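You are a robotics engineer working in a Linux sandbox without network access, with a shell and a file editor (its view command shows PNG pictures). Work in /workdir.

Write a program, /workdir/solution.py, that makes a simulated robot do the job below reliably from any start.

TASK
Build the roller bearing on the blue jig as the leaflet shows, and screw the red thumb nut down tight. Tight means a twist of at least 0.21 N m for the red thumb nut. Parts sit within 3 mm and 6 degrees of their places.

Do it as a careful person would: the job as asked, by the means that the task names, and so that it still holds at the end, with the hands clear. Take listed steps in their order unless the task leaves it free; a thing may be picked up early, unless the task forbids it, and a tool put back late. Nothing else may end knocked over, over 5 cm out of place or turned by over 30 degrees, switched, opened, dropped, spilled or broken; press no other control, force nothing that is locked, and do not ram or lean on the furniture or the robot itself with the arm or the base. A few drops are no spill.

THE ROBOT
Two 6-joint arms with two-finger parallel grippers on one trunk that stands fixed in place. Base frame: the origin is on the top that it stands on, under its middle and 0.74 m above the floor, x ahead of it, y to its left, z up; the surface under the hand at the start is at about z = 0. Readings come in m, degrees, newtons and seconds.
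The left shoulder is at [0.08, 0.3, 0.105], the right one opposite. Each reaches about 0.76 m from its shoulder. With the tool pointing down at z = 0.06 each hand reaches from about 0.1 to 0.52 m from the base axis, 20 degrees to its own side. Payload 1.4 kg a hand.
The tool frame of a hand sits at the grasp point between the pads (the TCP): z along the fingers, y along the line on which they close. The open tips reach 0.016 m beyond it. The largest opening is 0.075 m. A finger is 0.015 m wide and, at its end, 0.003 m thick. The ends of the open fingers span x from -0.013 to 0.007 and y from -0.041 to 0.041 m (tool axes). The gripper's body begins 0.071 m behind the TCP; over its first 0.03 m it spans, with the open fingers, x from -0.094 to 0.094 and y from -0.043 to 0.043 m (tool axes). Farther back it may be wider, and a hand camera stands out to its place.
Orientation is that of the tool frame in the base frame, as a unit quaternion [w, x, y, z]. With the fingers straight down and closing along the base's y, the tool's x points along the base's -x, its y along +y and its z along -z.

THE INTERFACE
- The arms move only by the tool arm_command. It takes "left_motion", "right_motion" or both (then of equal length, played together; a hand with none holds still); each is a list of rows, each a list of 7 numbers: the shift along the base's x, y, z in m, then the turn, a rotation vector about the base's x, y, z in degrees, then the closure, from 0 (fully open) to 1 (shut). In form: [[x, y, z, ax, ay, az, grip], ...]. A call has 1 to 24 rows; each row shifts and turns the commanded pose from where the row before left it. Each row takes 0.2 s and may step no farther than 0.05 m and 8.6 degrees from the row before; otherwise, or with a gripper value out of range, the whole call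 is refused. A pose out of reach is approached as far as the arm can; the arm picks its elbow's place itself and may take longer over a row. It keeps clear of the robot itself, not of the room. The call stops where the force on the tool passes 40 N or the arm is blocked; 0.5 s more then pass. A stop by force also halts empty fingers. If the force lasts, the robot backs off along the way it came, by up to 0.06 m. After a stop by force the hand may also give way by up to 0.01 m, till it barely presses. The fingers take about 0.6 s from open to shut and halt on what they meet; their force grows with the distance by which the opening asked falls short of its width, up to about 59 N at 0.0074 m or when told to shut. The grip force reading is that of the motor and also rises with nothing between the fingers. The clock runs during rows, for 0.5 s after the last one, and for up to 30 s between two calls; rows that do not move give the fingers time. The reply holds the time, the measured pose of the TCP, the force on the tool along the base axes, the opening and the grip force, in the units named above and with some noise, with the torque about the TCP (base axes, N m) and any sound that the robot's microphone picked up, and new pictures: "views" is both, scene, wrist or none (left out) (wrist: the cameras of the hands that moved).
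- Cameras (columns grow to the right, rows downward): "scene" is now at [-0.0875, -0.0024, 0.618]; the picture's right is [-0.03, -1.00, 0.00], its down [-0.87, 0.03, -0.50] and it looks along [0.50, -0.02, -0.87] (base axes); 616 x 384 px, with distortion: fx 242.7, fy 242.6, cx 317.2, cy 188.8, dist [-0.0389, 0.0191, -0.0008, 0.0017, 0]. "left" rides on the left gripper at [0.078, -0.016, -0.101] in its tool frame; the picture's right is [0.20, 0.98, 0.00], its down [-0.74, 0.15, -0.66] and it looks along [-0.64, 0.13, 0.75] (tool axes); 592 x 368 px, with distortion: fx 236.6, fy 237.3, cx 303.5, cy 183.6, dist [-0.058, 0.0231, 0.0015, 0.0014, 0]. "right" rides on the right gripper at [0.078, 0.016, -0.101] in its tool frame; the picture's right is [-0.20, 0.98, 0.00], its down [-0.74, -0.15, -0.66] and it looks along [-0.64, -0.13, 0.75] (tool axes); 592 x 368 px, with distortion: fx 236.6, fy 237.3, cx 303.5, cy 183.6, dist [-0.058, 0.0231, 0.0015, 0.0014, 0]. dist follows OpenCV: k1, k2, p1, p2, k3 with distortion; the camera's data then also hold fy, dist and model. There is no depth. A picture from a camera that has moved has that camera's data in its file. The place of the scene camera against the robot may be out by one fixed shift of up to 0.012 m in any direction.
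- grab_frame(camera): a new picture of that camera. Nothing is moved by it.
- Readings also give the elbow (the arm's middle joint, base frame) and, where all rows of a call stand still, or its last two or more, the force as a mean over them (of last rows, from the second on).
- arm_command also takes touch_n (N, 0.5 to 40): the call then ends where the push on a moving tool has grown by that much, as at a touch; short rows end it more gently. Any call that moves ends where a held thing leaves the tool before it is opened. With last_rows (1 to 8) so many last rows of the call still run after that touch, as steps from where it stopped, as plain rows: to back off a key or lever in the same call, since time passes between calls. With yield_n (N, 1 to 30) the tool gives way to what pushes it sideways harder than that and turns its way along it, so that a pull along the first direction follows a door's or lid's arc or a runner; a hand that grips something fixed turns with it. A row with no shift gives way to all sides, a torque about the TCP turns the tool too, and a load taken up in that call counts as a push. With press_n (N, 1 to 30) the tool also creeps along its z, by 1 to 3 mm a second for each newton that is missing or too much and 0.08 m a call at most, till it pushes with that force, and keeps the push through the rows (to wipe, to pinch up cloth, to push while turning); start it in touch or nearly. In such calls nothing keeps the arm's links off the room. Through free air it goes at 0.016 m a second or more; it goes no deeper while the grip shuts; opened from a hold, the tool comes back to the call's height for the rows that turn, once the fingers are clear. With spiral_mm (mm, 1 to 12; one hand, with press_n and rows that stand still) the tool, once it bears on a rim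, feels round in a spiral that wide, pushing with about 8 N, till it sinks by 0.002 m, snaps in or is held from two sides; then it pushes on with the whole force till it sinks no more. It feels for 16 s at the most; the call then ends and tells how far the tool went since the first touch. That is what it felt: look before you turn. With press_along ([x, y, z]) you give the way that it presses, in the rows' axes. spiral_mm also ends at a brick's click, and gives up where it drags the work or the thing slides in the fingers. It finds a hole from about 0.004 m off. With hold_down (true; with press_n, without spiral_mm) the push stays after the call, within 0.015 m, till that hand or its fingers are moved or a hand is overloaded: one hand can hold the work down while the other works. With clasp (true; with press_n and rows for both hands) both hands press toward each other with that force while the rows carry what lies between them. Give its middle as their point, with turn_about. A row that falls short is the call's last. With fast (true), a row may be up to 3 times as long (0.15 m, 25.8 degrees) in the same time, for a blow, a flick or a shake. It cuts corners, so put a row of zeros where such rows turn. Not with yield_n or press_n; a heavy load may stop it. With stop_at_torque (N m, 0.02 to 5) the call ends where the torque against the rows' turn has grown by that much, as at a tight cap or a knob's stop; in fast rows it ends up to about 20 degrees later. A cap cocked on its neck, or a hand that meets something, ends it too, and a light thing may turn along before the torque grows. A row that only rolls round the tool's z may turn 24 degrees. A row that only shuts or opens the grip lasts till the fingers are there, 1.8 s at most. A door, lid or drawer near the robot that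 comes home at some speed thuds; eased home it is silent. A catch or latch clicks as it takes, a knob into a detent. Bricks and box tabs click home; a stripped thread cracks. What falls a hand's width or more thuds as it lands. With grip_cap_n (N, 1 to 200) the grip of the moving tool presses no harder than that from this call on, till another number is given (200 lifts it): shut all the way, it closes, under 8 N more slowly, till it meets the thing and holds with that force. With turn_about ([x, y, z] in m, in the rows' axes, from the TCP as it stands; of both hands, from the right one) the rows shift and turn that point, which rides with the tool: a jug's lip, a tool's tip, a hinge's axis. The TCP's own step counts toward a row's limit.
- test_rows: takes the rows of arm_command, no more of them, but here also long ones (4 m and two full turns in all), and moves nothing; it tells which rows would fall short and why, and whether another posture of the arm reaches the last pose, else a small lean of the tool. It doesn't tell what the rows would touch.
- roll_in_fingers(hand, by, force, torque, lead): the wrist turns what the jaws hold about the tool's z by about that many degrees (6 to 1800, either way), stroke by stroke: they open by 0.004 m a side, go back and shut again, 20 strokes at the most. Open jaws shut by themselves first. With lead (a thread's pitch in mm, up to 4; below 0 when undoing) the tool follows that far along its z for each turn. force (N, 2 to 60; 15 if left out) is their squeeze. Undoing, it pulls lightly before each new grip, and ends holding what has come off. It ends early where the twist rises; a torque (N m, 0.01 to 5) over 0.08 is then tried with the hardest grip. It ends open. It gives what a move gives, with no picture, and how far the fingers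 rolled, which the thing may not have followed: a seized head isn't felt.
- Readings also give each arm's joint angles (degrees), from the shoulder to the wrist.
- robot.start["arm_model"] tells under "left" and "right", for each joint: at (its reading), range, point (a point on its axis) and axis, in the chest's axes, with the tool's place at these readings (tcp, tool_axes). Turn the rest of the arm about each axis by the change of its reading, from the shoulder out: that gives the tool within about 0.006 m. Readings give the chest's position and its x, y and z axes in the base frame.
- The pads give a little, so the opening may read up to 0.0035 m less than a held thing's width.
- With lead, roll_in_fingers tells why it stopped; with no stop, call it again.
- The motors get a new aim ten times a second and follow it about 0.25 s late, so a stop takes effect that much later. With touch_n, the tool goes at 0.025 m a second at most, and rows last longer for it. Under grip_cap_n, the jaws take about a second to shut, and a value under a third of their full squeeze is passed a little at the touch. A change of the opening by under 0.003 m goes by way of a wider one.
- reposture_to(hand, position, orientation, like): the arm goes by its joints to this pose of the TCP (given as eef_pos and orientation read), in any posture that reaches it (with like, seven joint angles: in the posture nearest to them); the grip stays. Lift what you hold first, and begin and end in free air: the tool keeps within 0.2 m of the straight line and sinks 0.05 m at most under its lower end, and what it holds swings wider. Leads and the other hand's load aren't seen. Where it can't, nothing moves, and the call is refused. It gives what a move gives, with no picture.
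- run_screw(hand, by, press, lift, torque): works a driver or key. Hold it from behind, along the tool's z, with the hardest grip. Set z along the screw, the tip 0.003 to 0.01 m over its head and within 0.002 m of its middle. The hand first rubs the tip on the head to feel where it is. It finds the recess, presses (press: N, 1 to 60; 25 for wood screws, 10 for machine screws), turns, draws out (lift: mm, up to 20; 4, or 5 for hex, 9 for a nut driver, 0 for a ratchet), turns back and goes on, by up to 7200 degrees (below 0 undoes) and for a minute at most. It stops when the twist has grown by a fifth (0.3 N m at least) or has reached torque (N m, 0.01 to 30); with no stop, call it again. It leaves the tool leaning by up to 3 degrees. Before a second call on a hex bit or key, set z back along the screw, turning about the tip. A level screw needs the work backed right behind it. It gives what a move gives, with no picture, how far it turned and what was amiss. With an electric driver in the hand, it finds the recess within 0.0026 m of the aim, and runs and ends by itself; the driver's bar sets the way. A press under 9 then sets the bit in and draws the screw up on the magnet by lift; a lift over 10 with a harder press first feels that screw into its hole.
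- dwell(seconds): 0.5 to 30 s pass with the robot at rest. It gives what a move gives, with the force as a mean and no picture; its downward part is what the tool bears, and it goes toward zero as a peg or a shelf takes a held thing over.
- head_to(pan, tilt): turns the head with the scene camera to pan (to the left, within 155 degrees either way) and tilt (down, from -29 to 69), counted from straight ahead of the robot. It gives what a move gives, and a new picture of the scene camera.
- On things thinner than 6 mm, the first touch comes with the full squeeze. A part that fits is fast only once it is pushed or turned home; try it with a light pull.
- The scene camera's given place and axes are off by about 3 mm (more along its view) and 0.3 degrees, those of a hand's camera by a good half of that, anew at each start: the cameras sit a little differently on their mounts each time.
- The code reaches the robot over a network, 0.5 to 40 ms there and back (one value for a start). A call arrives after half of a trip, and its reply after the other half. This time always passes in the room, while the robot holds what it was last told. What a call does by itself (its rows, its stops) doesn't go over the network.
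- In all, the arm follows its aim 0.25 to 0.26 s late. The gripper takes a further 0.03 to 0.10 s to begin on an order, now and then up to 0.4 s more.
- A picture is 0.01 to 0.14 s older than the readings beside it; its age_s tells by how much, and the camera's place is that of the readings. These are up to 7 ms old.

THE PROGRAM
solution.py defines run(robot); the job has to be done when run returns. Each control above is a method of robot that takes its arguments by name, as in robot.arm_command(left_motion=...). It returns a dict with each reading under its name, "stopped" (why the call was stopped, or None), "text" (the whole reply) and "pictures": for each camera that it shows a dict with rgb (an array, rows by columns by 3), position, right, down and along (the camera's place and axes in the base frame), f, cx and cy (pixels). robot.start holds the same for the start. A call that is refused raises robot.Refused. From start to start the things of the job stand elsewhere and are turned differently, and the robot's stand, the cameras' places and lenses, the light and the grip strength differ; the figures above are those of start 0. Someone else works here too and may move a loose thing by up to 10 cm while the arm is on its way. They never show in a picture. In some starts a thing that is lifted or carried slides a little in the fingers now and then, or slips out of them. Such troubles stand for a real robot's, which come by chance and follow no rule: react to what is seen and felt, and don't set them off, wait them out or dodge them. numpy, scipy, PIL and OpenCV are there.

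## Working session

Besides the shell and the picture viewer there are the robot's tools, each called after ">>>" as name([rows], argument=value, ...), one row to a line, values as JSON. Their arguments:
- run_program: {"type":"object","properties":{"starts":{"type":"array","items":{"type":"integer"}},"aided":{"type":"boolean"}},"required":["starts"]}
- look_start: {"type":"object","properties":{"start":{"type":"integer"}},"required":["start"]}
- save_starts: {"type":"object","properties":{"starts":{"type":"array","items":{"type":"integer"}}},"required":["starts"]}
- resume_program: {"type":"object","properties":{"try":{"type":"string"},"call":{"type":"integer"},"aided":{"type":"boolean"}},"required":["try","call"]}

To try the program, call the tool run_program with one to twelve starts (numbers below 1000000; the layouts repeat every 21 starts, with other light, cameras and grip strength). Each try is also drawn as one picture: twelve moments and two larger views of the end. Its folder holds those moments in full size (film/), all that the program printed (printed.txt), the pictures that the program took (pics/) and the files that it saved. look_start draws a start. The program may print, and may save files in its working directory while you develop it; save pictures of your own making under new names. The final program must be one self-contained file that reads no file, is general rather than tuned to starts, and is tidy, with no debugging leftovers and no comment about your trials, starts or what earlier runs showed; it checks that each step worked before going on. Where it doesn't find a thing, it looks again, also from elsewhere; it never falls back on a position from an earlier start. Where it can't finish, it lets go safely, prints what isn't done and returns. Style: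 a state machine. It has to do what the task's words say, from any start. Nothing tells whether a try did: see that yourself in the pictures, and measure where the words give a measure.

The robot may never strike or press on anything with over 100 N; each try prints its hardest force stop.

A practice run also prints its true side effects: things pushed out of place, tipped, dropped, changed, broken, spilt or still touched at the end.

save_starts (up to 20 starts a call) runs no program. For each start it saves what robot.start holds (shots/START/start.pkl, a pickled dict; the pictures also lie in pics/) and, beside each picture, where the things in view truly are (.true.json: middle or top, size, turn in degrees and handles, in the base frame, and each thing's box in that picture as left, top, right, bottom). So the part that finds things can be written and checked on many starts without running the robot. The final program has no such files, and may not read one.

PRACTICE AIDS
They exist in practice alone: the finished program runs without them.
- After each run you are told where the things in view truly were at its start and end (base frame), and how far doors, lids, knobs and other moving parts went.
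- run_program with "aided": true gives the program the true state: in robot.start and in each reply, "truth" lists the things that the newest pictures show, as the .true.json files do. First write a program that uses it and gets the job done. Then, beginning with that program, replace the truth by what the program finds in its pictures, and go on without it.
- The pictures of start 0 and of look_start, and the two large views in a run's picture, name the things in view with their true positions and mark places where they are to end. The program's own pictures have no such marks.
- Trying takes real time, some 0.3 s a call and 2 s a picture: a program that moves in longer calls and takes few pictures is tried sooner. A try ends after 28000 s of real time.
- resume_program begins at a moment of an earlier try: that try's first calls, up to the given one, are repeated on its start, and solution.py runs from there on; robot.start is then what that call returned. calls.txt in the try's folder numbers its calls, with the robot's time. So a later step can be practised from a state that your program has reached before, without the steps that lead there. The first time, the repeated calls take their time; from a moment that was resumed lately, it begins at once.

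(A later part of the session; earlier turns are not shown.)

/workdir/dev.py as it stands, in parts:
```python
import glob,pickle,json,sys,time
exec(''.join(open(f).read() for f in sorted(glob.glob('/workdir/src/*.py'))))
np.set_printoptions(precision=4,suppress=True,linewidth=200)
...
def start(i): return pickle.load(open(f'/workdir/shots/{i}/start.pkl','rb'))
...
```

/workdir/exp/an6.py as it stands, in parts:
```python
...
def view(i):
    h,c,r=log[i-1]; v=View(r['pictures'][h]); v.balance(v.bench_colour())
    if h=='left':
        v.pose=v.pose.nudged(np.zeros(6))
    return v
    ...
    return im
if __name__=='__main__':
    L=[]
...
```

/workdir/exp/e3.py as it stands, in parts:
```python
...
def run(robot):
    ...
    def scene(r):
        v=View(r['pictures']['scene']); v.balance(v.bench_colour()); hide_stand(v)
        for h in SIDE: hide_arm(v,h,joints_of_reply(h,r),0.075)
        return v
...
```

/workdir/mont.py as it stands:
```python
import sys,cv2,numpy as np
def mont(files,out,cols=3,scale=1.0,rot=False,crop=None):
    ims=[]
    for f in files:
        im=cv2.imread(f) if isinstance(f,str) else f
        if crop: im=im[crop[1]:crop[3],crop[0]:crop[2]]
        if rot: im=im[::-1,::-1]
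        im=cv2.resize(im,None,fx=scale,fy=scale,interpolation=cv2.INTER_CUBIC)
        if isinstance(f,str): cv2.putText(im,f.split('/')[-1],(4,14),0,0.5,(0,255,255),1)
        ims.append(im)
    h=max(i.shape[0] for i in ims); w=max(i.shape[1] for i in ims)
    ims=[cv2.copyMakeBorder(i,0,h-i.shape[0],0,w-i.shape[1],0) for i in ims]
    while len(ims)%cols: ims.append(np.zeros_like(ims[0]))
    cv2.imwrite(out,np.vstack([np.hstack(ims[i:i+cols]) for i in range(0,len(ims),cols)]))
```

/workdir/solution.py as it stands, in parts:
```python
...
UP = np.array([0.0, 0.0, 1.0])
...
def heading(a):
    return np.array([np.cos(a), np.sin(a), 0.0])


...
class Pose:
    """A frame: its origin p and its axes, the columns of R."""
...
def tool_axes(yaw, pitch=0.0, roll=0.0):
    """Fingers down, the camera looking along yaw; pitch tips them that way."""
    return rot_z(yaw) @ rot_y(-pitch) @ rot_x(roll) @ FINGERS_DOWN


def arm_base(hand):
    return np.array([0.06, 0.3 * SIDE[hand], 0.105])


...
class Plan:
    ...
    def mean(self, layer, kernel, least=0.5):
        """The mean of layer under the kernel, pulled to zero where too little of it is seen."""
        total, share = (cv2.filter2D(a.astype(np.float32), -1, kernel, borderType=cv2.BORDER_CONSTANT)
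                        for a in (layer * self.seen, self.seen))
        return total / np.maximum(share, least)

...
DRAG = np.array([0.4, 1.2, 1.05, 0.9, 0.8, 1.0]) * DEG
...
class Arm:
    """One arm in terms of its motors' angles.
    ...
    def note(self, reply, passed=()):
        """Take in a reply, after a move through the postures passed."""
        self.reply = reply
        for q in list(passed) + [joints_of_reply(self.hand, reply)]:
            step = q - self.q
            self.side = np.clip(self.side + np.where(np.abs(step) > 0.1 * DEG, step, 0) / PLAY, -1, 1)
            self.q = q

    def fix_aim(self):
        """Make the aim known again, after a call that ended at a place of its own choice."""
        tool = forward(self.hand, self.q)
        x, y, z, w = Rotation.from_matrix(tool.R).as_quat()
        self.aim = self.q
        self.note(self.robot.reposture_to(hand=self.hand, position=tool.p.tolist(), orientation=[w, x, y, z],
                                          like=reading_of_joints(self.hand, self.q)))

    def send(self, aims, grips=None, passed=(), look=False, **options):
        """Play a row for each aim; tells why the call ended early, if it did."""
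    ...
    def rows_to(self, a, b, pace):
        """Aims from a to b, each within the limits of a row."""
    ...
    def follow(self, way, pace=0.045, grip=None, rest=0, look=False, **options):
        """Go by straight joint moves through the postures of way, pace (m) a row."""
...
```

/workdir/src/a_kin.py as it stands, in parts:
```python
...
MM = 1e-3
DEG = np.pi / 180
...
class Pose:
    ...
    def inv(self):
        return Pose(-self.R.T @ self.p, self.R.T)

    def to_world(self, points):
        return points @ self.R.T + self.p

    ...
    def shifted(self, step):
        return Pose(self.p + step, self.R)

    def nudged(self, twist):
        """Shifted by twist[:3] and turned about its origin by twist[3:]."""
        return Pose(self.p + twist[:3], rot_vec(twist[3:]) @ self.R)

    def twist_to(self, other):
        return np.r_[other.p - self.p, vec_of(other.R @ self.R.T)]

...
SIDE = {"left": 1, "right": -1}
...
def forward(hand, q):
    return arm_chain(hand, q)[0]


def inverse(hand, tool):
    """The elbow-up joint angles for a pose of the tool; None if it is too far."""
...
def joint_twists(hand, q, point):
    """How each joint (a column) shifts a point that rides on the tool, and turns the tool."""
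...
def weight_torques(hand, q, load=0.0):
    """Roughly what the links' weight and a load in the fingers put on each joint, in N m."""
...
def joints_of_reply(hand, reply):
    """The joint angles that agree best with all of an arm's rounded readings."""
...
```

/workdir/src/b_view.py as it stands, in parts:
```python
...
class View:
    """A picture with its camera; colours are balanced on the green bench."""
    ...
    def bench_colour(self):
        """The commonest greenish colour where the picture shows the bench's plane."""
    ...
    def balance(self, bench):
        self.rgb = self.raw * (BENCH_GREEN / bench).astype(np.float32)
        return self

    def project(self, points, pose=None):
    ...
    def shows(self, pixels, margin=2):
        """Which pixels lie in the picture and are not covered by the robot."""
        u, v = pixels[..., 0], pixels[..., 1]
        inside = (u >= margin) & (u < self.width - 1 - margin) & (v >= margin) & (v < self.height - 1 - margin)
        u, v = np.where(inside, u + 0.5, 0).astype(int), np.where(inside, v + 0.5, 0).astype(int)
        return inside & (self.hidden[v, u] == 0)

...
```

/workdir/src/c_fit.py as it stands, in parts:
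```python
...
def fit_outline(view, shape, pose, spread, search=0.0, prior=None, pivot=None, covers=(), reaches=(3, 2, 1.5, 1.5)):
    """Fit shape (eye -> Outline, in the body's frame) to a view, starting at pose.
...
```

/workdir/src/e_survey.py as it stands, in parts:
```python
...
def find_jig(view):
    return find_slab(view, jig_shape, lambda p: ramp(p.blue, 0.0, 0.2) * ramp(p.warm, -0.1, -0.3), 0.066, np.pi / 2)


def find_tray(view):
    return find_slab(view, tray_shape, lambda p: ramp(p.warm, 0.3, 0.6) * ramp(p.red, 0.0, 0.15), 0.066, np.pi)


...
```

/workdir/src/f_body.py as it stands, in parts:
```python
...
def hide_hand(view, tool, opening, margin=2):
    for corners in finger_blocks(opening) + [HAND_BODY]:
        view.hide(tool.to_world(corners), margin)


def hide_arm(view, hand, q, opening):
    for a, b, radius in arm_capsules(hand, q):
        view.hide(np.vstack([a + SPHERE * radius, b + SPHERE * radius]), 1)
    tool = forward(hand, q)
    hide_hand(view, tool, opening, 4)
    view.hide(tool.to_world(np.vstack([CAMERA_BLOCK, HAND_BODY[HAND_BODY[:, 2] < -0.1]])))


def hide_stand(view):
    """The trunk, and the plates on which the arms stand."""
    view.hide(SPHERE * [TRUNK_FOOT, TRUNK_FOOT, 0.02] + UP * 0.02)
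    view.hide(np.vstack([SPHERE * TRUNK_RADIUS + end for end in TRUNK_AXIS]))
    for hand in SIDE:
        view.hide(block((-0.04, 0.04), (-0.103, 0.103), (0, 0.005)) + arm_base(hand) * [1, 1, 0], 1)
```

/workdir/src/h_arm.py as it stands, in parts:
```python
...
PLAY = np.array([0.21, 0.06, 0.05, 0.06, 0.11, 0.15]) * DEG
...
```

```bash
cd /workdir && du -sh runs/007* | head -2 && df -h /workdir | tail -1 && cat > src/i_calib.py <<'E'


# --------------------------------------------------------------------------
# Where the hands and cameras truly are
# --------------------------------------------------------------------------


class Eye:
    """The errors of an arm and its camera, as numbers that Calibration fits.

    They are: each joint's zero, its play and its sag under torque, the shift of
    the arm's foot, and the shift and turn of the camera on the hand.
    """

    DOUBT = np.r_[np.array([1.5, 1.5, 1.5, 2, 2, 2.5]) * DEG, np.array([0.05, 0.05, 0.05, 0.05, 0.05, 0.05]) * DEG,
                  np.array([0, 0.1, 0.2, 0.5, 0.5, 0.5]) * DEG, [1.5 * MM] * 3, [2 * MM] * 3, [0.25 * DEG] * 3]
    SCATTER = np.array([0.05, 0.05, 0.05, 0.05, 0.05, 0.05]) * DEG

    def __init__(self, hand, mount):
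        self.hand, self.told_mount = hand, mount
        self.x = np.zeros(len(self.DOUBT))

    @property
    def mount(self):
        return self.told_mount.nudged(self.x[21:])

    def joint_errors(self, q, side, load):
        return self.x[:6] - (PLAY + self.x[6:12]) * side + self.x[12:18] * weight_torques(self.hand, q, load)

    def tool(self, q, side=0, load=0.0):
        return forward(self.hand, q + self.joint_errors(q, side, load)).shifted(self.x[18:21])

    def posture(self, tool, side=0, load=0.0):
        """The motors' angles that put the tool truly at a pose; None if it is too far."""
        q = inverse(self.hand, tool.shifted(-self.x[18:21]))
        return None if q is None else q - self.joint_errors(q, side, load)

    def camera(self, state):
        return self.tool(*state) @ self.mount

    def slopes(self, state, point):
        """The twists about a point, riding with the camera, of the errors and of the scatter."""
        q, side, load = state
        tool = self.tool(*state)
        joints = joint_twists(self.hand, q + self.joint_errors(*state), point)
        lever = point - tool.to_world(self.mount.p)
        return (np.hstack([joints, -joints * side, joints * weight_torques(self.hand, q, load), np.eye(6, 3),
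                           np.vstack([tool.R, np.zeros((3, 3))]), np.vstack([np.cross(tool.R.T, lever).T, tool.R])]),
                joints * self.SCATTER)


class HeadEye:
    """The shift and turn of the head camera from where it is said to be."""

    DOUBT = np.array([7 * MM] * 3 + [0.3 * DEG] * 3)

    def __init__(self):
        self.x = np.zeros(6)

    def camera(self, told):
        return told.nudged(self.x)

    def slopes(self, told, point):
        twists = np.eye(6)
        twists[:3, 3:] = np.cross(np.eye(3), point - told.p).T
        return twists, twists * np.repeat([1 * MM, 0.1 * DEG], 3)


class Mark:
    """A plate on the bench that the cameras are checked against."""

    DOUBT = np.array([0.05, 0.05, 0.2])
    TWISTS = np.eye(6)[:, [0, 1, 5]]

    def __init__(self, pose, shape):
        self.first, self.shape, self.x = pose, shape, np.zeros(3)

    @property
    def pose(self):
        return self.first.nudged(self.TWISTS @ self.x)


class Calibration:
    """Fits the eyes' errors and the marks' places to all sightings of the marks."""

    def __init__(self):
        self.sightings = []

    def add(self, eye, state, mark, view, fit):
        turn = np.kron(np.eye(2), view.pose.R)
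        doubt = np.linalg.inv(turn.T @ fit.information @ turn + np.eye(6))
        self.sightings.append((eye, state, mark, view.pose.inv() @ fit.pose, doubt))

    def solve(self, rounds=3):
        unknowns = list(dict.fromkeys(item for s in self.sightings for item in (s[0], s[2])))
        ends = np.cumsum([len(item.x) for item in unknowns])
        span = {item: slice(end - len(item.x), end) for item, end in zip(unknowns, ends)}
        scale = np.concatenate([item.DOUBT for item in unknowns]) + 1e-9
        for _ in range(rounds):
            normal, pull = np.eye(len(scale)), -np.concatenate([item.x for item in unknowns]) / scale
            self.misses = []
            for eye, state, mark, seen, doubt in self.sightings:
                camera = eye.camera(state)
                miss = (camera @ seen).twist_to(mark.pose)
                slope = np.zeros((6, len(scale)))
                slope[:, span[eye]], scatter = eye.slopes(state, camera.to_world(seen.p))
                slope[:, span[mark]] = -Mark.TWISTS
                slope *= scale
                turn = np.kron(np.eye(2), camera.R)
                weight = np.linalg.inv(turn @ doubt @ turn.T + scatter @ scatter.T)
                self.misses.append((miss, miss @ weight @ miss))
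                weight /= np.sqrt(1 + miss @ weight @ miss / 25)
                normal += slope.T @ weight @ slope
                pull += slope.T @ weight @ miss
            step = np.linalg.solve(normal, pull) * scale
            for item in unknowns:
                item.x = item.x + step[span[item]]
E
cat > exp/c1.py <<'E'
import sys; sys.path.insert(0,'/workdir')
from dev import *
def scene(r):
    v=View(r['pictures']['scene']); v.balance(v.bench_colour()); hide_stand(v)
    for h in SIDE: hide_arm(v,h,joints_of_reply(h,r),0.075)
    return v
def process(log,r0):
    v=scene(log[0][-1]); marks=[Mark(find_jig(v),jig_shape),Mark(find_tray(v),tray_shape)]
    cal=Calibration(); eyes={h:Eye(h,forward(h,joints_of_reply(h,r0)).inv()@View(r0['pictures'][h]).told) for h in SIDE}; eyes['scene']=HeadEye()
    info=[]
    for h,q,aim,side,r in log:
        eye=eyes[h]
        if h=='scene': v=scene(r); state=v.told
        else:
            state=(q,side,0.0); v=View(r['pictures'][h],eye.camera(state)); b=v.bench_colour()
            if b is not None: v.balance(b)
            hide_hand(v,eye.tool(*state),0.075,4)
        for m in marks:
            if not v.shows(v.project(m.pose.p[None]),10)[0]: continue
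            f=fit_outline(v,m.shape,m.pose,[0.02]*3+[0.06]*3,search=0.02,reaches=(8,5,3,2,1.5,1.5))
            if f.support>0.7 and f.count>50: cal.add(eye,state,m,v,f); info.append((h,q,aim,side,marks.index(m),f.support,f.count))
            else: print('bad',h,marks.index(m),round(f.support,2),f.count,end='; ')
        cal.solve(2)
    cal.solve(5)
    return cal,eyes,marks,info
if __name__=='__main__':
  out={}
  for i in (1,2,4,8,9,13):
    log=pickle.load(open(f'runs/007_start{i}/log.pkl','rb')); cal,eyes,marks,info=process(log,start(i))
    print('\nstart',i,len(info),marks[0].pose.p,'head',eyes['scene'].x[:3]*1e3,eyes['scene'].x[3:]/DEG)
    for h in SIDE:
        x=eyes[h].x; M=np.array([m[0] for m,k in zip(cal.misses,info) if k[0]==h]); 
        print(h,len(M),'zero',(x[:6]/DEG).round(2),'play',((x[6:12]+PLAY)/DEG).round(2),'sag',(x[13:18]/DEG).round(2),(x[18:24]*1e3).round(1),(x[24:]/DEG).round(2))
        print('    rms',(M[:,:3].std(0)*1e3).round(2),(M[:,3:].std(0)/DEG).round(2),'chi',np.median([m[1] for m,k in zip(cal.misses,info) if k[0]==h]).round(1))
    out[i]=(cal,eyes,marks,info)
  pickle.dump(out,open('exp/C.pkl','wb'))
E
time python3 exp/c1.py
```

```text
40M	runs/007_start1
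40M	runs/007_start13
/dev/vda        252G  1.8G   80G   3% /
bad right 0 0.91 42; bad right 0 0.92 46; bad right 0 0.92 45; bad right 0 0.9 43; 
start 1 51 [0.3157 0.1158 0.    ] head [-9.1299 -5.2646 -3.7878] [ 0.0908 -0.0904 -0.3675]
left 20 zero [-0.78 -0.48  0.6  -0.31  0.66 -2.7 ] play [ 0.14 -0.04  0.07  0.06  0.13  0.24] sag [0.09 0.03 0.58 0.09 0.88] [-1.5 -0.5  1.3  1.3  1.3 -2.4] [-0.21  0.07 -0.08]
    rms [0.64 0.69 0.96] [0.19 0.35 0.27] chi 10.7
right 25 zero [-0.32  0.    0.22  2.81 -2.08  1.01] play [0.1  0.06 0.04 0.12 0.16 0.32] sag [0.03 0.03 0.62 0.77 1.1 ] [ 1.9  0.7 -1.5 -1.3  1.8  2.1] [ 0.21  0.11 -0.05]
    rms [0.96 0.84 1.01] [0.2  0.26 0.25] chi 14.6

start 2 28 [ 0.3312 -0.1803  0.    ] head [11.4507 -2.6796 -5.6771] [ 0.1061  0.0657 -0.1003]
left 8 zero [-1.27 -0.99  1.   -3.54  2.64 -1.67] play [0.21 0.01 0.08 0.06 0.17 0.17] sag [-0.04  0.1  -0.04  0.04 -0.  ] [-0.8  0.4 -0.7  1.3 -1.1  1. ] [-0.09 -0.06  0.01]
    rms [ 0.72 12.62  0.55] [0.2  0.14 0.14] chi 2.8
right 15 zero [ 0.31 -0.32  2.77 -2.94 -0.82 -1.67] play [0.19 0.03 0.07 0.07 0.13 0.16] sag [-0.04 -0.47  0.59 -0.59 -0.14] [ 0.3 -0.3 -2.4  1.2 -1.5 -2.4] [ 0.02 -0.09  0.04]
    rms [0.48 0.65 0.97] [0.36 0.28 0.13] chi 9.2

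start 4 50 [0.3773 0.1426 0.    ] head [ -3.6036  -5.7968 -11.3037] [0.3253 0.2362 0.0785]
left 25 zero [ 0.07 -0.23  0.83 -0.11 -0.46  0.11] play [ 0.07  0.03 -0.03  0.06  0.1   0.33] sag [0.04 0.03 0.4  0.57 0.76] [-0.2  1.8  1.4 -0.4  0.2 -4.3] [ 0.19 -0.19 -0.  ]
    rms [1.17 0.73 1.07] [0.29 0.26 0.3 ] chi 9.9
right 19 zero [-0.31 -0.36  0.84  0.77  0.86  4.26] play [0.18 0.1  0.08 0.08 0.1  0.25] sag [0.03 0.02 0.23 0.65 0.53] [ 0.4 -1.5 -1.9 -1.5  1.1  1.3] [ 0.34 -0.17 -0.  ]
    rms [1.   0.92 0.65] [0.37 0.9  0.23] chi 6.4

start 8 55 [ 0.469  -0.0723  0.    ] head [ 3.172   2.2356 -9.0394] [ 0.1224 -0.4081 -0.3172]
left 22 zero [-0.13 -0.15 -0.44 -0.15 -0.57 -0.31] play [ 0.09  0.18 -0.01  0.07  0.1   0.29] sag [0.05 0.06 0.17 0.71 1.1 ] [-1.   1.6 -0.9  1.8  1.4 -1.7] [-0.11 -0.18 -0.05]
    rms [2.61 2.19 2.5 ] [1.06 0.86 1.11] chi 12.7
right 27 zero [-0.36  0.33 -1.04  1.36  0.1   1.41] play [ 0.17 -0.04  0.    0.06  0.15  0.31] sag [-0.04  0.15  0.34  0.55  0.79] [ 0.8 -1.7 -2.1 -0.7  0.2  0.2] [-0.05 -0.04  0.  ]
    rms [0.62 0.8  1.35] [0.25 0.3  0.23] chi 10.8
bad left 1 1.0 49; 
start 9 50 [0.313  0.2261 0.    ] head [-1.306  -2.3226 -6.0757] [-0.2946  0.1565  0.9083]
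left 23 zero [ 1.25 -0.36 -0.07  2.21 -1.09  3.74] play [0.15 0.07 0.08 0.06 0.16 0.14] sag [0.07 0.08 0.52 0.02 0.19] [ 2.1  0.6 -1.2  1.5  1.2  0.8] [-0.3  -0.19 -0.01]
    rms [0.36 0.76 0.93] [0.45 0.17 0.15] chi 7.4
right 21 zero [ 1.43 -0.37 -0.38 -1.47 -0.51  1.36] play [0.13 0.02 0.05 0.07 0.11 0.16] sag [0.03 0.09 0.34 1.61 0.62] [-2.  -0.5 -1.8 -1.8  0.3  1.3] [ 0.01  0.08 -0.  ]
    rms [0.85 0.6  0.8 ] [0.2  0.26 0.19] chi 5.5
bad right 0 0.45 50; bad right 0 0.98 48; bad right 0 0.98 48; bad right 0 0.98 49; 
start 13 49 [0.3251 0.2169 0.    ] head [ 8.0753 -7.1928 -5.0792] [ 0.0621  0.4487 -0.5316]
left 24 zero [-0.68 -0.16 -0.09 -1.87  0.67 -1.72] play [ 0.15 -0.01  0.08  0.06  0.07  0.17] sag [0.05 0.01 0.39 0.27 0.25] [-2.1 -0.1 -0.9 -0.3  0.8 -3.1] [-0.23 -0.18 -0.04]
    rms [0.61 0.95 0.95] [0.42 0.18 0.14] chi 7.5
right 19 zero [-0.   -0.05  1.31 -0.21 -1.81 -1.87] play [0.1  0.07 0.08 0.05 0.15 0.19] sag [ 0.03 -0.11  0.21  0.38  0.41] [ 1.8  0.5  1.3  0.7  2.  -0.7] [ 0.19 -0.08 -0.08]
    rms [1.3  1.02 1.12] [0.35 1.56 0.95] chi 4.9
real	1m24.864s
user	1m23.104s
sys	0m1.640s
```

```bash
cd /workdir && cat > exp/c2.py <<'E'
import sys; sys.path.insert(0,'/workdir')
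from dev import *
C=pickle.load(open('exp/C.pkl','rb'))
for i,(cal,eyes,marks,info) in C.items():
    for h in SIDE:
        for mk in (1,):
            S=[(s,k) for s,k in zip(cal.sightings,info) if k[0]==h and k[4]==mk][-4:]
            if len(S)<4 or np.abs(S[0][1][1]-S[3][1][1]).max()>0.03: continue
            o=[]
            for (eye,state,mark,seen,doubt),k in S:
                st=(state[0],S[0][0][1][1],0.0); cam=eye.camera(st); miss=(cam@seen).twist_to(mark.pose)
                J=joint_twists(h,state[0],mark.pose.p); o.append(miss)
            o=np.array(o); pred=J@(PLAY*S[0][0][1][1])
            print(i,h,'if torque-based, centre shifts',(pred[:3]*1e3).round(2),'seen',((o[1:,:3]-o[0,:3])*1e3).round(2).tolist())
E
python3 exp/c2.py
```

```text
1 left if torque-based, centre shifts [-0.82 -0.89 -0.24] seen [[0.67, 0.43, -0.08], [-0.36, 0.29, -0.55], [0.1, 0.53, 0.35]]
1 right if torque-based, centre shifts [-0.22  0.57  0.29] seen [[0.65, 0.96, 0.91], [0.53, 1.84, 1.24], [-0.65, 1.08, 0.78]]
2 left if torque-based, centre shifts [-3.48 -1.71  0.67] seen [[0.56, -38.49, 0.9], [-1.43, -40.18, 1.18], [2.26, -40.17, -0.04]]
4 left if torque-based, centre shifts [-0.76 -0.23  0.  ] seen [[1.92, 2.93, -0.12], [1.75, 2.99, -0.05], [2.16, 2.55, 0.23]]
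4 right if torque-based, centre shifts [-0.92 -0.09 -0.14] seen [[-0.05, -0.44, -0.15], [-1.3, -0.44, -0.0], [-1.05, -1.32, 0.07]]
8 left if torque-based, centre shifts [-1.69 -1.15  0.29] seen [[-0.58, -2.46, 0.5], [-2.31, -3.62, 0.78], [-2.02, -2.97, 0.3]]
8 right if torque-based, centre shifts [-1.22  1.05  0.28] seen [[-0.4, 1.56, 0.27], [-1.06, 2.66, 0.95], [-0.99, 2.58, 0.69]]
9 left if torque-based, centre shifts [-0.84 -0.46 -0.03] seen [[0.48, 0.66, -0.03], [0.07, 0.67, -0.28], [0.44, 0.41, 0.52]]
9 right if torque-based, centre shifts [ 1.53 -1.15  0.18] seen [[1.09, -0.43, 0.1], [2.07, -0.87, 0.12], [1.44, -0.9, 0.33]]
13 left if torque-based, centre shifts [-0.86 -0.48 -0.05] seen [[0.62, 0.83, 0.2], [0.07, 0.42, -0.11], [-0.04, 0.04, 0.11]]
13 right if torque-based, centre shifts [ 0.26 -0.92 -0.01] seen [[-0.21, -0.03, 0.27], [0.6, -1.08, 0.46], [1.18, -0.98, 0.17]]
```

```bash
cd /workdir && cat > exp/c2.py <<'E'
import sys; sys.path.insert(0,'/workdir')
from dev import *
C=pickle.load(open('exp/C.pkl','rb'))
for i,(cal,eyes,marks,info) in C.items():
    if i not in (1,4,9,13): continue
    for h in SIDE:
            S=[(s,k) for s,k in zip(cal.sightings,info) if k[0]==h and k[4]==1][-4:]
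            if len(S)<4 or np.abs(S[0][1][1]-S[3][1][1]).max()>0.03: continue
            (eye,state,mark,seen0,doubt),k0=S[0]; cam=eye.camera(state); p0=(cam@seen0)
            print(i,h,'side',k0[3],'lag',((k0[2]-k0[1])/DEG).round(2))
            for (e,st,m,seen,d),k in S[1:]:
                t=(cam@seen).twist_to(p0)
                print('   true move',(t[:3]*1e3).round(2),(t[3:]/DEG).round(2),'read',((k[1]-k0[1])/DEG).round(2),'lag',((k[2]-k[1])/DEG).round(2))
E
python3 exp/c2.py
```

```text
1 left side [-1.  1. -1. -1.  1.  1.] lag [-0.07  0.79 -1.17 -0.64  0.64  1.15]
   true move [0.59 0.61 0.01] [ 0.16 -0.14 -0.31] read [ 0.01 -0.01 -0.01  0.03 -0.    0.1 ] lag [-0.01  0.01  0.01 -0.03  0.   -0.1 ]
   true move [-0.49  2.   -1.88] [ 0.37  0.19 -0.04] read [ 0.16 -0.07  0.36 -0.03 -0.09 -0.28] lag [ 0.13 -0.78  0.36  0.69 -0.48 -0.32]
   true move [-0.95  2.81 -2.43] [0.53 0.2  0.09] read [ 0.04  0.01  0.47 -0.01  0.03 -0.31] lag [ 0.03  0.75  0.63 -0.65  0.44 -0.67]
1 right side [ 1. -1.  1. -1. -1.  1.] lag [ 0.78 -1.26  0.69 -0.57 -1.1   1.61]
   true move [0.96 0.17 0.6 ] [ 0.29 -0.49 -0.72] read [-0.08 -0.19  0.29 -0.23 -0.01  0.29] lag [ 0.08  0.19 -0.29  0.23  0.01 -0.29]
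   true move [0.76 0.44 0.41] [ 0.24 -0.46 -0.54] read [-0.26 -0.16  0.3  -0.19  0.11  0.1 ] lag [-0.09  0.81 -0.75  0.59  0.44 -0.51]
   true move [-0.07 -0.    0.15] [ 0.16 -0.31 -0.47] read [-0.21 -0.25  0.4  -0.34  0.01  0.08] lag [-0.03 -0.74  0.63 -0.49  0.17 -0.19]
4 left side [-1.  1. -1.  1.  1. -1.] lag [ 0.43  0.92 -1.65  1.27  0.85 -1.14]
   true move [1.05 2.97 0.35] [ 0.52 -0.38  0.94] read [-0.25 -0.03 -0.03  0.1   0.2  -0.5 ] lag [ 0.25  0.03  0.03 -0.1  -0.2   0.5 ]
   true move [0.71 3.33 0.13] [ 0.54 -0.26  0.95] read [-0.24 -0.1   0.12  0.02  0.15 -0.43] lag [ 0.27 -0.77  0.59 -0.55 -0.52  0.63]
   true move [ 0.34  4.79 -1.08] [ 0.71 -0.21  1.  ] read [-0.39 -0.02  0.41  0.06  0.3  -0.51] lag [-0.14  0.76  0.45  0.59  0.42 -0.62]
4 right side [ 1. -1.  1.  1. -1.  1.] lag [ 0.2  -1.6   1.94  0.14 -0.63  1.1 ]
   true move [0.35 0.22 0.04] [ 0.02 -0.04 -0.25] read [-0.08  0.06 -0.05 -0.02  0.12  0.07] lag [ 0.08 -0.06  0.05  0.02 -0.12 -0.07]
   true move [ 1.5   1.27 -0.03] [-0.01 -0.04 -0.25] read [-0.23  0.37 -0.38 -0.15  0.12 -0.01] lag [-0.13  0.53 -0.4  -0.51 -0.07 -0.61]
   true move [ 1.66  1.17 -0.43] [-0.02 -0.02 -0.26] read [-0.11  0.55 -0.49 -0.16  0.13  0.09] lag [-0.03  0.66 -0.63 -0.61  0.06  0.59]
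9 left side [-1.  1. -1.  1.  1. -1.] lag [ 0.04  1.11 -0.76  0.66  1.   -1.02]
   true move [-0.17  1.69  1.44] [ 0.33 -0.03  0.66] read [ 0.02 -0.09 -0.19  0.41 -0.   -0.35] lag [-0.02  0.09  0.19 -0.41  0.    0.35]
   true move [-0.16  1.64  1.5 ] [ 0.35 -0.    0.61] read [ 0.07 -0.13 -0.22  0.39 -0.01 -0.33] lag [ 0.22 -0.81  0.76 -0.61 -0.55  0.68]
   true move [-0.83  2.43  1.79] [0.37 0.03 0.52] read [-0.04  0.   -0.25  0.64  0.08 -0.42] lag [-0.16  0.71 -0.71  0.38  0.47 -0.62]
9 right side [-1. -1.  1. -1. -1.  1.] lag [-0.23 -1.6   0.28 -0.25 -0.68  1.27]
   true move [-0.49 -1.22 -1.29] [-0.3   0.03 -0.51] read [0.12 0.1  0.2  0.01 0.01 0.27] lag [-0.12 -0.1  -0.2  -0.01 -0.01 -0.27]
   true move [-0.52 -1.19 -1.26] [-0.28  0.05 -0.51] read [0.25 0.08 0.23 0.03 0.06 0.27] lag [-0.02  0.86 -0.76  0.61  0.51 -0.7 ]
   true move [-0.76 -1.03 -0.98] [-0.21  0.14 -0.54] read [ 0.28 -0.01  0.35 -0.15 -0.02  0.38] lag [ 0.04 -0.75  0.62 -0.44 -0.48  0.59]
13 left side [-1.  1. -1.  1.  1. -1.] lag [ 0.04  0.63 -1.13  1.21  1.05 -1.27]
   true move [-0.05  1.61  0.37] [ 0.26 -0.02  0.47] read [-0.05 -0.05  0.05  0.12  0.06 -0.29] lag [ 0.05  0.05 -0.05 -0.12 -0.06  0.29]
   true move [-0.02  1.66  0.3 ] [ 0.27 -0.04  0.46] read [ 0.1  -0.09  0.04  0.14 -0.   -0.22] lag [ 0.14 -0.8   0.74 -0.65 -0.49  0.63]
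   true move [-0.04  1.57  0.41] [ 0.27 -0.05  0.45] read [ 0.04  0.02 -0.06  0.24  0.16 -0.41] lag [-0.03  0.73 -0.64  0.54  0.39 -0.51]
13 right side [-1. -1.  1.  1.  1. -1.] lag [-0.43 -1.55  0.95  0.62  1.03 -1.29]
   true move [-0.42  0.46 -0.01] [-0.04 -0.13  0.5 ] read [ 0.06  0.08 -0.03 -0.02 -0.04 -0.39] lag [-0.06 -0.08  0.03  0.02  0.04  0.39]
   true move [-0.39  0.5   0.06] [-0.05 -0.18  0.48] read [ 0.31  0.13 -0.05 -0.07 -0.1  -0.29] lag [ 0.04  0.79 -0.72 -0.58 -0.5   0.6 ]
   true move [-0.39  0.51  0.08] [-0.03 -0.19  0.47] read [ 0.27  0.02 -0.   -0.02  0.01 -0.46] lag [ 0.08 -0.73  0.69  0.57  0.45 -0.53]
```

```bash
cd /workdir && cat > exp/e4.py <<'E'
import pickle,time
np.set_printoptions(precision=2,suppress=True,linewidth=200)
def run(robot):
    f=open('out.txt','w')
    def P(*a): print(*a,file=f)
    h='right'; a=Arm(robot,h)
    def at(az,r,z,yaw,pitch): return inverse(h,Pose(arm_base(h)*[1,1,0]+heading(az*DEG)*r+UP*z,tool_axes((az+yaw)*DEG,pitch*DEG)))
    a.fix_aim()
    t=time.time()
    for q in (at(-30,0.25,0.1,60,0),at(0,0.36,0.09,-30,10),at(-40,0.28,0.12,30,20)):
        a.follow([q]); P('fast',(a.aim-a.q)/DEG)
        for k in range(3): a.note(robot.dwell(seconds=0.5)); P('   ',(a.aim-a.q)/DEG)
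    P('t',time.time()-t)
    for q in (at(-20,0.36,0.08,0,5),at(-20,0.26,0.08,70,5)):
        a.follow([q],rest=3)
        for d in (np.array([1,1,1,-1,1,1]),np.array([-1,1,-1,1,-1,-1])):
          for amp,n in ((2.5,2),(2.5,2),(2.5,5),(2.5,5),(2.5,10),(1.2,3),(1.2,3)):
            goal=q+d*DRAG
            back=q-d*(DRAG+(amp-1)*DEG)
            aims=a.rows_to(a.aim,back,0.02)+[back]+[back+(goal-back)*(k+1)/n for k in range(n)]
            a.send(aims); l=(a.aim-a.q)/DEG; a.note(robot.dwell(seconds=0.6)); P(d,amp,n,l,(a.aim-a.q)/DEG)
        for k in range(3):
            d=np.array([1,1,1,-1,1,1])*(-1)**k
            a.send([q+d*DRAG*m for m in (2,-1.7,1.5,-1.3,1.15,-1.0,0.85,-0.7,0.55,-0.4,0.2,0)]); P('dither',(a.aim-a.q)/DEG)
    t=time.time(); a.send([a.aim]); P('t 1 row',time.time()-t)
    t=time.time(); a.send([a.aim]*24); P('t 24 rows',time.time()-t)
    t=time.time(); a.send([a.aim],look=True); P('t pic',time.time()-t)
    t=time.time(); robot.grab_frame(camera='scene'); P('t scene',time.time()-t)
    t=time.time(); x=0
    for k in range(3000000): x+=k
    P('t cpu',time.time()-t)
    import os; P(os.cpu_count(),os.getcwd())
    f.close()
E
cat src/*.py exp/e4.py > solution.py
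```

```text
(no output)
```

>>> run_program(starts=[1])

```text
start 1: the program ran to its end; ended at 133 s after 81 calls; force stops 0; side effects: none; picture: runs/008_start1/film.png
truly, at the start (base frame, m): bearing roller middle [0.2, -0.022, 0.013], turned 37.0 degrees; bearing roller middle [0.229, 0.047, 0.013], turned 94.0 degrees; bearing roller middle [0.439, -0.025, 0.013], turned 6.0 degrees; bearing roller middle [0.551, -0.164, 0.013], turned 70.0 degrees; bearing roller middle [0.398, -0.084, 0.013], turned 27.0 degrees; bearing roller middle [0.108, 0.003, 0.013], turned 28.0 degrees; bearing roller middle [0.115, 0.147, 0.013], turned -97.0 degrees; bearing roller middle [0.411, -0.265, 0.013], turned -48.0 degrees; bearing roller middle [0.24, -0.23, 0.013], turned 154.0 degrees; bearing roller middle [0.297, 0.017, 0.013], turned -137.0 degrees; bearing roller middle [0.158, -0.03, 0.013], turned 67.0 degrees; bearing roller middle [0.402, -0.215, 0.013], turned -143.0 degrees; ribbed inner ring middle [0.194, 0.2, 0.016], turned -9.0 degrees; brass cage middle [0.35, 0.315, 0.013], turned -83.0 degrees; wide outer ring middle [0.374, 0.475, 0.018], turned 77.0 degrees; thin angle ring middle [0.221, 0.383, 0.007], turned 82.0 degrees
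truly, at the end (base frame, m): bearing roller middle [0.2, -0.022, 0.013], turned 37.0 degrees; bearing roller middle [0.229, 0.047, 0.013], turned 94.0 degrees; bearing roller middle [0.439, -0.025, 0.013], turned 6.0 degrees; bearing roller middle [0.551, -0.164, 0.013], turned 70.0 degrees; bearing roller middle [0.398, -0.084, 0.013], turned 27.0 degrees; bearing roller middle [0.108, 0.003, 0.013], turned 28.0 degrees; bearing roller middle [0.115, 0.147, 0.013], turned -97.0 degrees; bearing roller middle [0.411, -0.265, 0.013], turned -48.0 degrees; bearing roller middle [0.24, -0.23, 0.013], turned 154.0 degrees; bearing roller middle [0.297, 0.017, 0.013], turned -137.0 degrees; bearing roller middle [0.158, -0.03, 0.013], turned 67.0 degrees; bearing roller middle [0.402, -0.215, 0.013], turned -143.0 degrees; ribbed inner ring middle [0.194, 0.2, 0.016], turned -9.0 degrees; brass cage middle [0.35, 0.315, 0.013], turned -83.0 degrees; wide outer ring middle [0.374, 0.475, 0.018], turned 77.0 degrees; thin angle ring middle [0.221, 0.383, 0.007], turned 82.0 degrees
```

```bash
cd /workdir; cat runs/008_start1/out.txt
```

```text
fast [-0.32 -0.7   0.88 -1.91 -0.47 -3.13]
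    [-0.24 -0.66  0.84 -0.88 -0.53 -0.6 ]
    [-0.23 -0.64  0.78 -0.86 -0.53 -0.6 ]
    [-0.25 -0.64  0.77 -0.87 -0.48 -0.61]
fast [ 0.1   0.93 -1.09 -0.51 -1.    3.03]
    [ 0.06  0.87 -0.92 -0.53 -0.6   0.64]
    [ 0.06  0.88 -0.92 -0.51 -0.59  0.63]
    [ 0.05  0.88 -0.9  -0.5  -0.59  0.62]
fast [-0.34 -1.22  0.92 -1.06  1.63 -2.67]
    [-0.24 -1.18  0.84 -0.6   0.83 -0.76]
    [-0.23 -1.18  0.83 -0.61  0.83 -0.76]
    [-0.23 -1.18  0.83 -0.61  0.83 -0.76]
t 13.126201152801514
[ 1  1  1 -1  1  1] 2.5 2 [ 0.33  1.5   0.62 -0.96  0.89  0.85] [ 0.29  1.22  0.63 -0.83  0.76  0.6 ]
[ 1  1  1 -1  1  1] 2.5 2 [ 0.21  1.08  0.82 -1.05  1.03  0.79] [ 0.16  1.01  0.72 -0.66  0.9   0.49]
[ 1  1  1 -1  1  1] 2.5 5 [ 0.32  0.96  0.77 -0.86  0.82  0.82] [ 0.32  0.92  0.8  -0.67  0.7   0.72]
[ 1  1  1 -1  1  1] 2.5 5 [ 0.38  1.21  0.62 -0.86  0.59  0.8 ] [ 0.39  1.19  0.59 -0.69  0.48  0.58]
[ 1  1  1 -1  1  1] 2.5 10 [ 0.53  1.37  0.59 -0.69  0.59  0.7 ] [ 0.48  1.35  0.55 -0.53  0.49  0.58]
[ 1  1  1 -1  1  1] 1.2 3 [ 0.41  1.33  0.6  -0.69  0.72  0.92] [ 0.41  1.34  0.43 -0.56  0.62  0.81]
[ 1  1  1 -1  1  1] 1.2 3 [ 0.39  1.32  0.64 -0.66  0.89  0.81] [ 0.39  1.29  0.62 -0.55  0.88  0.7 ]
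[-1  1 -1  1 -1 -1] 2.5 2 [-0.5   1.21 -0.8   0.83 -1.01 -1.12] [-0.43  1.08 -0.8   0.55 -0.83 -0.83]
[-1  1 -1  1 -1 -1] 2.5 2 [-0.29  1.39 -1.28  1.25 -1.02 -0.81] [-0.28  1.26 -1.21  0.93 -0.82 -0.49]
[-1  1 -1  1 -1 -1] 2.5 5 [-0.58  1.17 -1.12  0.85 -0.81 -0.9 ] [-0.53  1.11 -1.06  0.56 -0.7  -0.71]
[-1  1 -1  1 -1 -1] 2.5 5 [-0.4   1.34 -1.44  1.24 -0.79 -0.91] [-0.41  1.15 -1.41  1.03 -0.71 -0.71]
[-1  1 -1  1 -1 -1] 2.5 10 [-0.51  1.37 -1.42  0.94 -0.93 -0.71] [-0.51  1.38 -1.39  0.95 -0.82 -0.71]
[-1  1 -1  1 -1 -1] 1.2 3 [-0.49  1.2  -1.09  0.84 -0.81 -1.01] [-0.48  1.07 -0.99  0.62 -0.79 -1.01]
[-1  1 -1  1 -1 -1] 1.2 3 [-0.47  1.08 -0.76  0.78 -0.78 -0.94] [-0.41  1.06 -0.73  0.73 -0.79 -0.82]
dither [-0.13 -0.12 -0.22 -0.02 -0.12 -0.13]
dither [-0.14 -0.1  -0.53  0.06 -0.01  0.07]
dither [-0.09 -0.12 -0.54  0.16 -0.09 -0.29]
[ 1  1  1 -1  1  1] 2.5 2 [ 0.27  1.11  0.71 -1.35  0.91  0.83] [ 0.25  1.11  0.68 -1.04  0.78  0.5 ]
[ 1  1  1 -1  1  1] 2.5 2 [ 0.62  0.92  0.81 -1.36  0.79  1.33] [ 0.62  0.92  0.74 -1.03  0.58  1.11]
[ 1  1  1 -1  1  1] 2.5 5 [ 0.35  0.85  1.04 -1.13  0.79  0.92] [ 0.33  0.83  1.02 -1.05  0.73  0.74]
[ 1  1  1 -1  1  1] 2.5 5 [ 0.32  0.94  0.91 -1.17  0.93  1.03] [ 0.28  0.96  0.88 -0.97  0.88  0.88]
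[ 1  1  1 -1  1  1] 2.5 10 [ 0.34  0.63  0.98 -0.87  0.9   0.59] [ 0.27  0.64  0.74 -0.74  0.79  0.51]
[ 1  1  1 -1  1  1] 1.2 3 [ 0.24  0.9   0.9  -0.87  0.81  0.89] [ 0.24  0.83  0.85 -0.77  0.79  0.82]
[ 1  1  1 -1  1  1] 1.2 3 [ 0.26  1.28  0.26 -0.57  0.8   0.72] [ 0.29  1.    0.25 -0.59  0.57  0.72]
[-1  1 -1  1 -1 -1] 2.5 2 [-0.36  1.1  -1.29  0.74 -0.88 -0.58] [-0.37  0.83 -0.98  0.45 -0.71 -0.58]
[-1  1 -1  1 -1 -1] 2.5 2 [-0.37  1.01 -1.21  0.97 -0.93 -0.98] [-0.36  1.   -1.19  0.78 -0.69 -0.87]
[-1  1 -1  1 -1 -1] 2.5 5 [-0.4   0.72 -0.86  0.73 -0.82 -0.95] [-0.39  0.71 -0.79  0.46 -0.63 -0.81]
[-1  1 -1  1 -1 -1] 2.5 5 [-0.48  0.99 -1.19  0.96 -0.84 -0.97] [-0.44  1.01 -1.16  0.78 -0.69 -0.89]
[-1  1 -1  1 -1 -1] 2.5 10 [-0.47  0.71 -0.79  0.57 -1.01 -0.69] [-0.46  0.62 -0.68  0.36 -0.89 -0.58]
[-1  1 -1  1 -1 -1] 1.2 3 [-0.43  1.09 -1.2   0.76 -0.86 -0.96] [-0.44  1.1  -1.2   0.77 -0.71 -0.68]
[-1  1 -1  1 -1 -1] 1.2 3 [-0.46  1.26 -1.45  0.85 -0.89 -0.9 ] [-0.4   1.01 -1.17  0.66 -0.84 -0.81]
dither [-0.29 -0.19 -0.23 -0.1  -0.11  0.04]
dither [-0.13  0.02  0.07 -0.26  0.09 -0.06]
dither [-0.13 -0.31  0.06 -0.25  0.   -0.27]
t 1 row 0.7251307964324951
t 24 rows 4.3970677852630615
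t pic 2.9272828102111816
t scene 1.3037734031677246
t cpu 0.3479878902435303
2 /workdir/runs/008_start1
```

```bash
cd /workdir && cat > exp/e4.py <<'E'
import pickle,time
np.set_printoptions(precision=2,suppress=True,linewidth=200)
def run(robot):
    f=open('out.txt','w')
    def P(*a): print(*a,file=f)
    h='right'; a=Arm(robot,h)
    def at(az,r,z,yaw,pitch): return inverse(h,Pose(arm_base(h)*[1,1,0]+heading(az*DEG)*r+UP*z,tool_axes((az+yaw)*DEG,pitch*DEG)))
    a.fix_aim()
    q=at(-20,0.33,0.1,0,8)
    a.follow([q],rest=3)
    d=np.array([1,1,1,-1,1,1])
    for step,n in ((0.6,9),(-0.3,12),(0.15,14)):
        a.send([a.aim+d*np.sign(step)*2.5*DEG]*4); P('rev',(a.aim-a.q)/DEG)
        for k in range(n):
            q0=a.q; a.send([a.aim+d*step*DEG]*3); P(step,(a.aim-a.q)/DEG,(a.q-q0)/DEG)
    for j in (3,4):
        e=np.eye(6)[j]; a.send([a.q]*2); g=a.q.copy(); o=[]
        for k in range(8):
            a.send([g-e*1.6*DEG]*2+[g+e*0.8*DEG]*4); o.append((a.aim-a.q)[j]/DEG)
        P('single',j,np.array(o))
    f.close()
E
cat src/*.py exp/e4.py > solution.py
```

```text
(no output)
```

>>> run_program(starts=[1])

```text
start 1: the program ran to its end; ended at 76 s after 58 calls; force stops 0; side effects: none; picture: runs/009_start1/film.png
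truly, at the start (base frame, m): bearing roller middle [0.2, -0.022, 0.013], turned 37.0 degrees; bearing roller middle [0.229, 0.047, 0.013], turned 94.0 degrees; bearing roller middle [0.439, -0.025, 0.013], turned 6.0 degrees; bearing roller middle [0.551, -0.164, 0.013], turned 70.0 degrees; bearing roller middle [0.398, -0.084, 0.013], turned 27.0 degrees; bearing roller middle [0.108, 0.003, 0.013], turned 28.0 degrees; bearing roller middle [0.115, 0.147, 0.013], turned -97.0 degrees; bearing roller middle [0.411, -0.265, 0.013], turned -48.0 degrees; bearing roller middle [0.24, -0.23, 0.013], turned 154.0 degrees; bearing roller middle [0.297, 0.017, 0.013], turned -137.0 degrees; bearing roller middle [0.158, -0.03, 0.013], turned 67.0 degrees; bearing roller middle [0.402, -0.215, 0.013], turned -143.0 degrees; ribbed inner ring middle [0.194, 0.2, 0.016], turned -9.0 degrees; brass cage middle [0.35, 0.315, 0.013], turned -83.0 degrees; wide outer ring middle [0.374, 0.475, 0.018], turned 77.0 degrees; thin angle ring middle [0.221, 0.383, 0.007], turned 82.0 degrees
truly, at the end (base frame, m): bearing roller middle [0.2, -0.022, 0.013], turned 37.0 degrees; bearing roller middle [0.229, 0.047, 0.013], turned 94.0 degrees; bearing roller middle [0.439, -0.025, 0.013], turned 6.0 degrees; bearing roller middle [0.551, -0.164, 0.013], turned 70.0 degrees; bearing roller middle [0.398, -0.084, 0.013], turned 27.0 degrees; bearing roller middle [0.108, 0.003, 0.013], turned 28.0 degrees; bearing roller middle [0.115, 0.147, 0.013], turned -97.0 degrees; bearing roller middle [0.411, -0.265, 0.013], turned -48.0 degrees; bearing roller middle [0.24, -0.23, 0.013], turned 154.0 degrees; bearing roller middle [0.297, 0.017, 0.013], turned -137.0 degrees;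 bearing roller middle [0.158, -0.03, 0.013], turned 67.0 degrees; bearing roller middle [0.402, -0.215, 0.013], turned -143.0 degrees; ribbed inner ring middle [0.194, 0.2, 0.016], turned -9.0 degrees; brass cage middle [0.35, 0.315, 0.013], turned -83.0 degrees; wide outer ring middle [0.374, 0.475, 0.018], turned 77.0 degrees; thin angle ring middle [0.221, 0.383, 0.007], turned 82.0 degrees
```

```bash
cd /workdir; cat runs/009_start1/out.txt
```

```text
rev [ 0.42  0.63  1.14 -0.99  0.6   0.92]
0.6 [ 0.59  1.07  0.9  -0.96  0.67  0.71] [ 0.43  0.16  0.84 -0.63  0.53  0.8 ]
0.6 [ 0.28  1.12  0.75 -0.65  0.83  0.51] [ 0.9   0.55  0.75 -0.91  0.44  0.8 ]
0.6 [ 0.2   0.88  0.49 -0.67  0.88  0.66] [ 0.68  0.84  0.86 -0.58  0.54  0.45]
0.6 [ 0.33  1.32  0.32 -0.27  0.62  0.41] [ 0.48  0.16  0.77 -0.99  0.87  0.84]
0.6 [ 0.29  1.06  0.69 -0.52  0.9   0.54] [ 0.64  0.86  0.24 -0.36  0.32  0.47]
0.6 [ 0.22  0.9   0.53 -0.64  0.72  0.63] [ 0.67  0.76  0.76 -0.48  0.79  0.52]
0.6 [ 0.42  1.22  0.63 -0.64  0.7   0.4 ] [ 0.4   0.27  0.51 -0.6   0.62  0.83]
0.6 [ 0.38  1.06  0.87 -0.75  0.89  0.61] [ 0.63  0.77  0.36 -0.5   0.4   0.39]
0.6 [ 0.31  1.02  0.93 -0.84  0.96  0.59] [ 0.67  0.64  0.53 -0.5   0.53  0.62]
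rev [ 0.01 -1.34 -0.7   0.68 -0.78 -0.57]
-0.3 [-0.31 -1.57 -0.97  1.03 -0.62 -0.61] [ 0.02 -0.07 -0.04 -0.05 -0.47 -0.27]
-0.3 [-0.34 -1.87 -1.    0.8  -0.93 -0.51] [-0.26 -0.   -0.27  0.53  0.01 -0.39]
-0.3 [-0.31 -1.4  -1.21  1.   -0.61 -0.71] [-0.33 -0.77 -0.09  0.1  -0.61 -0.1 ]
-0.3 [-0.29 -1.72 -1.2   0.81 -0.9  -0.71] [-0.32  0.02 -0.31  0.5  -0.01 -0.31]
-0.3 [-0.31 -1.68 -1.18  0.73 -0.67 -0.49] [-0.28 -0.34 -0.32  0.37 -0.54 -0.51]
-0.3 [-0.38 -1.59 -1.21  0.79 -0.8  -0.8 ] [-0.24 -0.39 -0.27  0.25 -0.17  0.  ]
-0.3 [-0.38 -1.56 -1.2   0.79 -0.7  -0.48] [-0.3  -0.33 -0.31  0.3  -0.4  -0.62]
-0.3 [-0.36 -1.36 -1.4   0.88 -0.84 -0.7 ] [-0.31 -0.5  -0.1   0.21 -0.16 -0.08]
-0.3 [-0.47 -1.53 -1.02  0.62 -0.6  -0.61] [-0.2  -0.13 -0.67  0.56 -0.53 -0.39]
-0.3 [-0.42 -1.18 -1.3   0.82 -0.82 -0.71] [-0.34 -0.65 -0.03  0.1  -0.09 -0.2 ]
-0.3 [-0.41 -1.45 -1.28  0.71 -0.8  -0.91] [-0.31 -0.03 -0.32  0.41 -0.32 -0.1 ]
-0.3 [-0.29 -1.08 -1.41  0.8  -0.68 -0.52] [-0.43 -0.67 -0.17  0.21 -0.42 -0.69]
rev [ 0.11  1.32  0.39 -0.4   0.81  0.59]
0.15 [ 0.17  1.41  0.28 -0.25  0.87  0.47] [ 0.09  0.06  0.26 -0.31  0.09  0.27]
0.15 [ 0.3   0.8   0.4  -0.37  0.69  0.62] [ 0.02  0.76  0.03 -0.03  0.33  0.01]
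0.15 [ 0.22  0.97  0.54 -0.54  0.82  0.72] [ 0.23 -0.02  0.01  0.02  0.02  0.04]
0.15 [ 0.3   1.05  0.66 -0.66  0.79  0.41] [ 0.06  0.07  0.03 -0.02  0.18  0.47]
0.15 [ 0.47  1.18  0.67 -0.62  0.67  0.56] [-0.01  0.01  0.14 -0.19  0.28 -0.  ]
0.15 [ 0.42  1.31  0.63 -0.65  0.82  0.68] [ 0.19  0.02  0.18 -0.12 -0.    0.03]
0.15 [ 0.49  1.45  0.35 -0.44  0.79  0.78] [ 0.08  0.01  0.43 -0.36  0.18  0.05]
0.15 [ 0.34  1.02  0.49 -0.6   0.81  0.59] [0.31 0.59 0.01 0.01 0.13 0.34]
0.15 [ 0.45  1.08  0.57 -0.73  0.75  0.66] [ 0.04  0.09  0.07 -0.02  0.21  0.08]
0.15 [ 0.45  1.1   0.74 -0.74  0.88  0.79] [ 0.15  0.13 -0.03 -0.14  0.02  0.02]
0.15 [ 0.42  1.24  0.54 -0.53  0.87  0.54] [ 0.18  0.01  0.35 -0.36  0.16  0.4 ]
0.15 [ 0.57  1.33  0.39 -0.43  0.78  0.69] [-0.    0.06  0.3  -0.25  0.24  0.  ]
0.15 [ 0.44  0.93  0.54 -0.52  0.95  0.83] [ 0.29  0.54 -0.   -0.05 -0.02  0.01]
0.15 [ 0.53  1.09  0.67 -0.69  0.71  0.62] [ 0.06 -0.    0.02  0.02  0.39  0.36]
single 3 [0.42 0.96 0.64 0.92 0.95 0.94 0.94 0.91]
single 4 [0.91 0.9  0.9  0.89 0.91 0.92 0.9  0.9 ]
```

```bash
cd /workdir && cat > exp/e4.py <<'E'
import pickle,time
np.set_printoptions(precision=2,suppress=True,linewidth=200)
def run(robot):
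    f=open('out.txt','w')
    def P(*a): print(*a,file=f)
    h='right'; a=Arm(robot,h)
    def at(az,r,z,yaw,pitch): return inverse(h,Pose(arm_base(h)*[1,1,0]+heading(az*DEG)*r+UP*z,tool_axes((az+yaw)*DEG,pitch*DEG)))
    a.fix_aim()
    q=at(-20,0.33,0.1,0,8)
    a.follow([q],rest=3)
    d=np.array([1,1,1,-1,1,1]); rng=np.random.default_rng(0)
    D=np.array([0.4,1.1,0.8,0.75,0.75,0.65])*DEG
    for name,prof in (('A',[(-1,-1.5)]*2+[(1,-0.5),(1,0.5),(0.3,0)]),('B',[(-1,-1.5)]*2+[(1,0.4),(1,0.4),(0.3,0)]),('C',[(-1,-1.5)]*2+[(1,-1),(1,-0.5),(1,0),(1,0.4),(0.3,0)]),('D',[(-1,-1)]*1+[(1,1),(0.3,0)])):
        E=[]
        for k in range(7):
            g=q+rng.normal(0,0.15,6)*DEG
            a.send([g+d*(D*u+w*DEG) for u,w in prof]); E.append((a.q-g)*d/DEG)
        q1=a.q; a.note(robot.dwell(seconds=0.5))
        E=np.array(E[1:]); P(name,'mean',E.mean(0),'std',E.std(0),'creep',(a.q-q1)/DEG); P(E)
    f.close()
E
cat src/*.py exp/e4.py > solution.py
```

```text
(no output)
```

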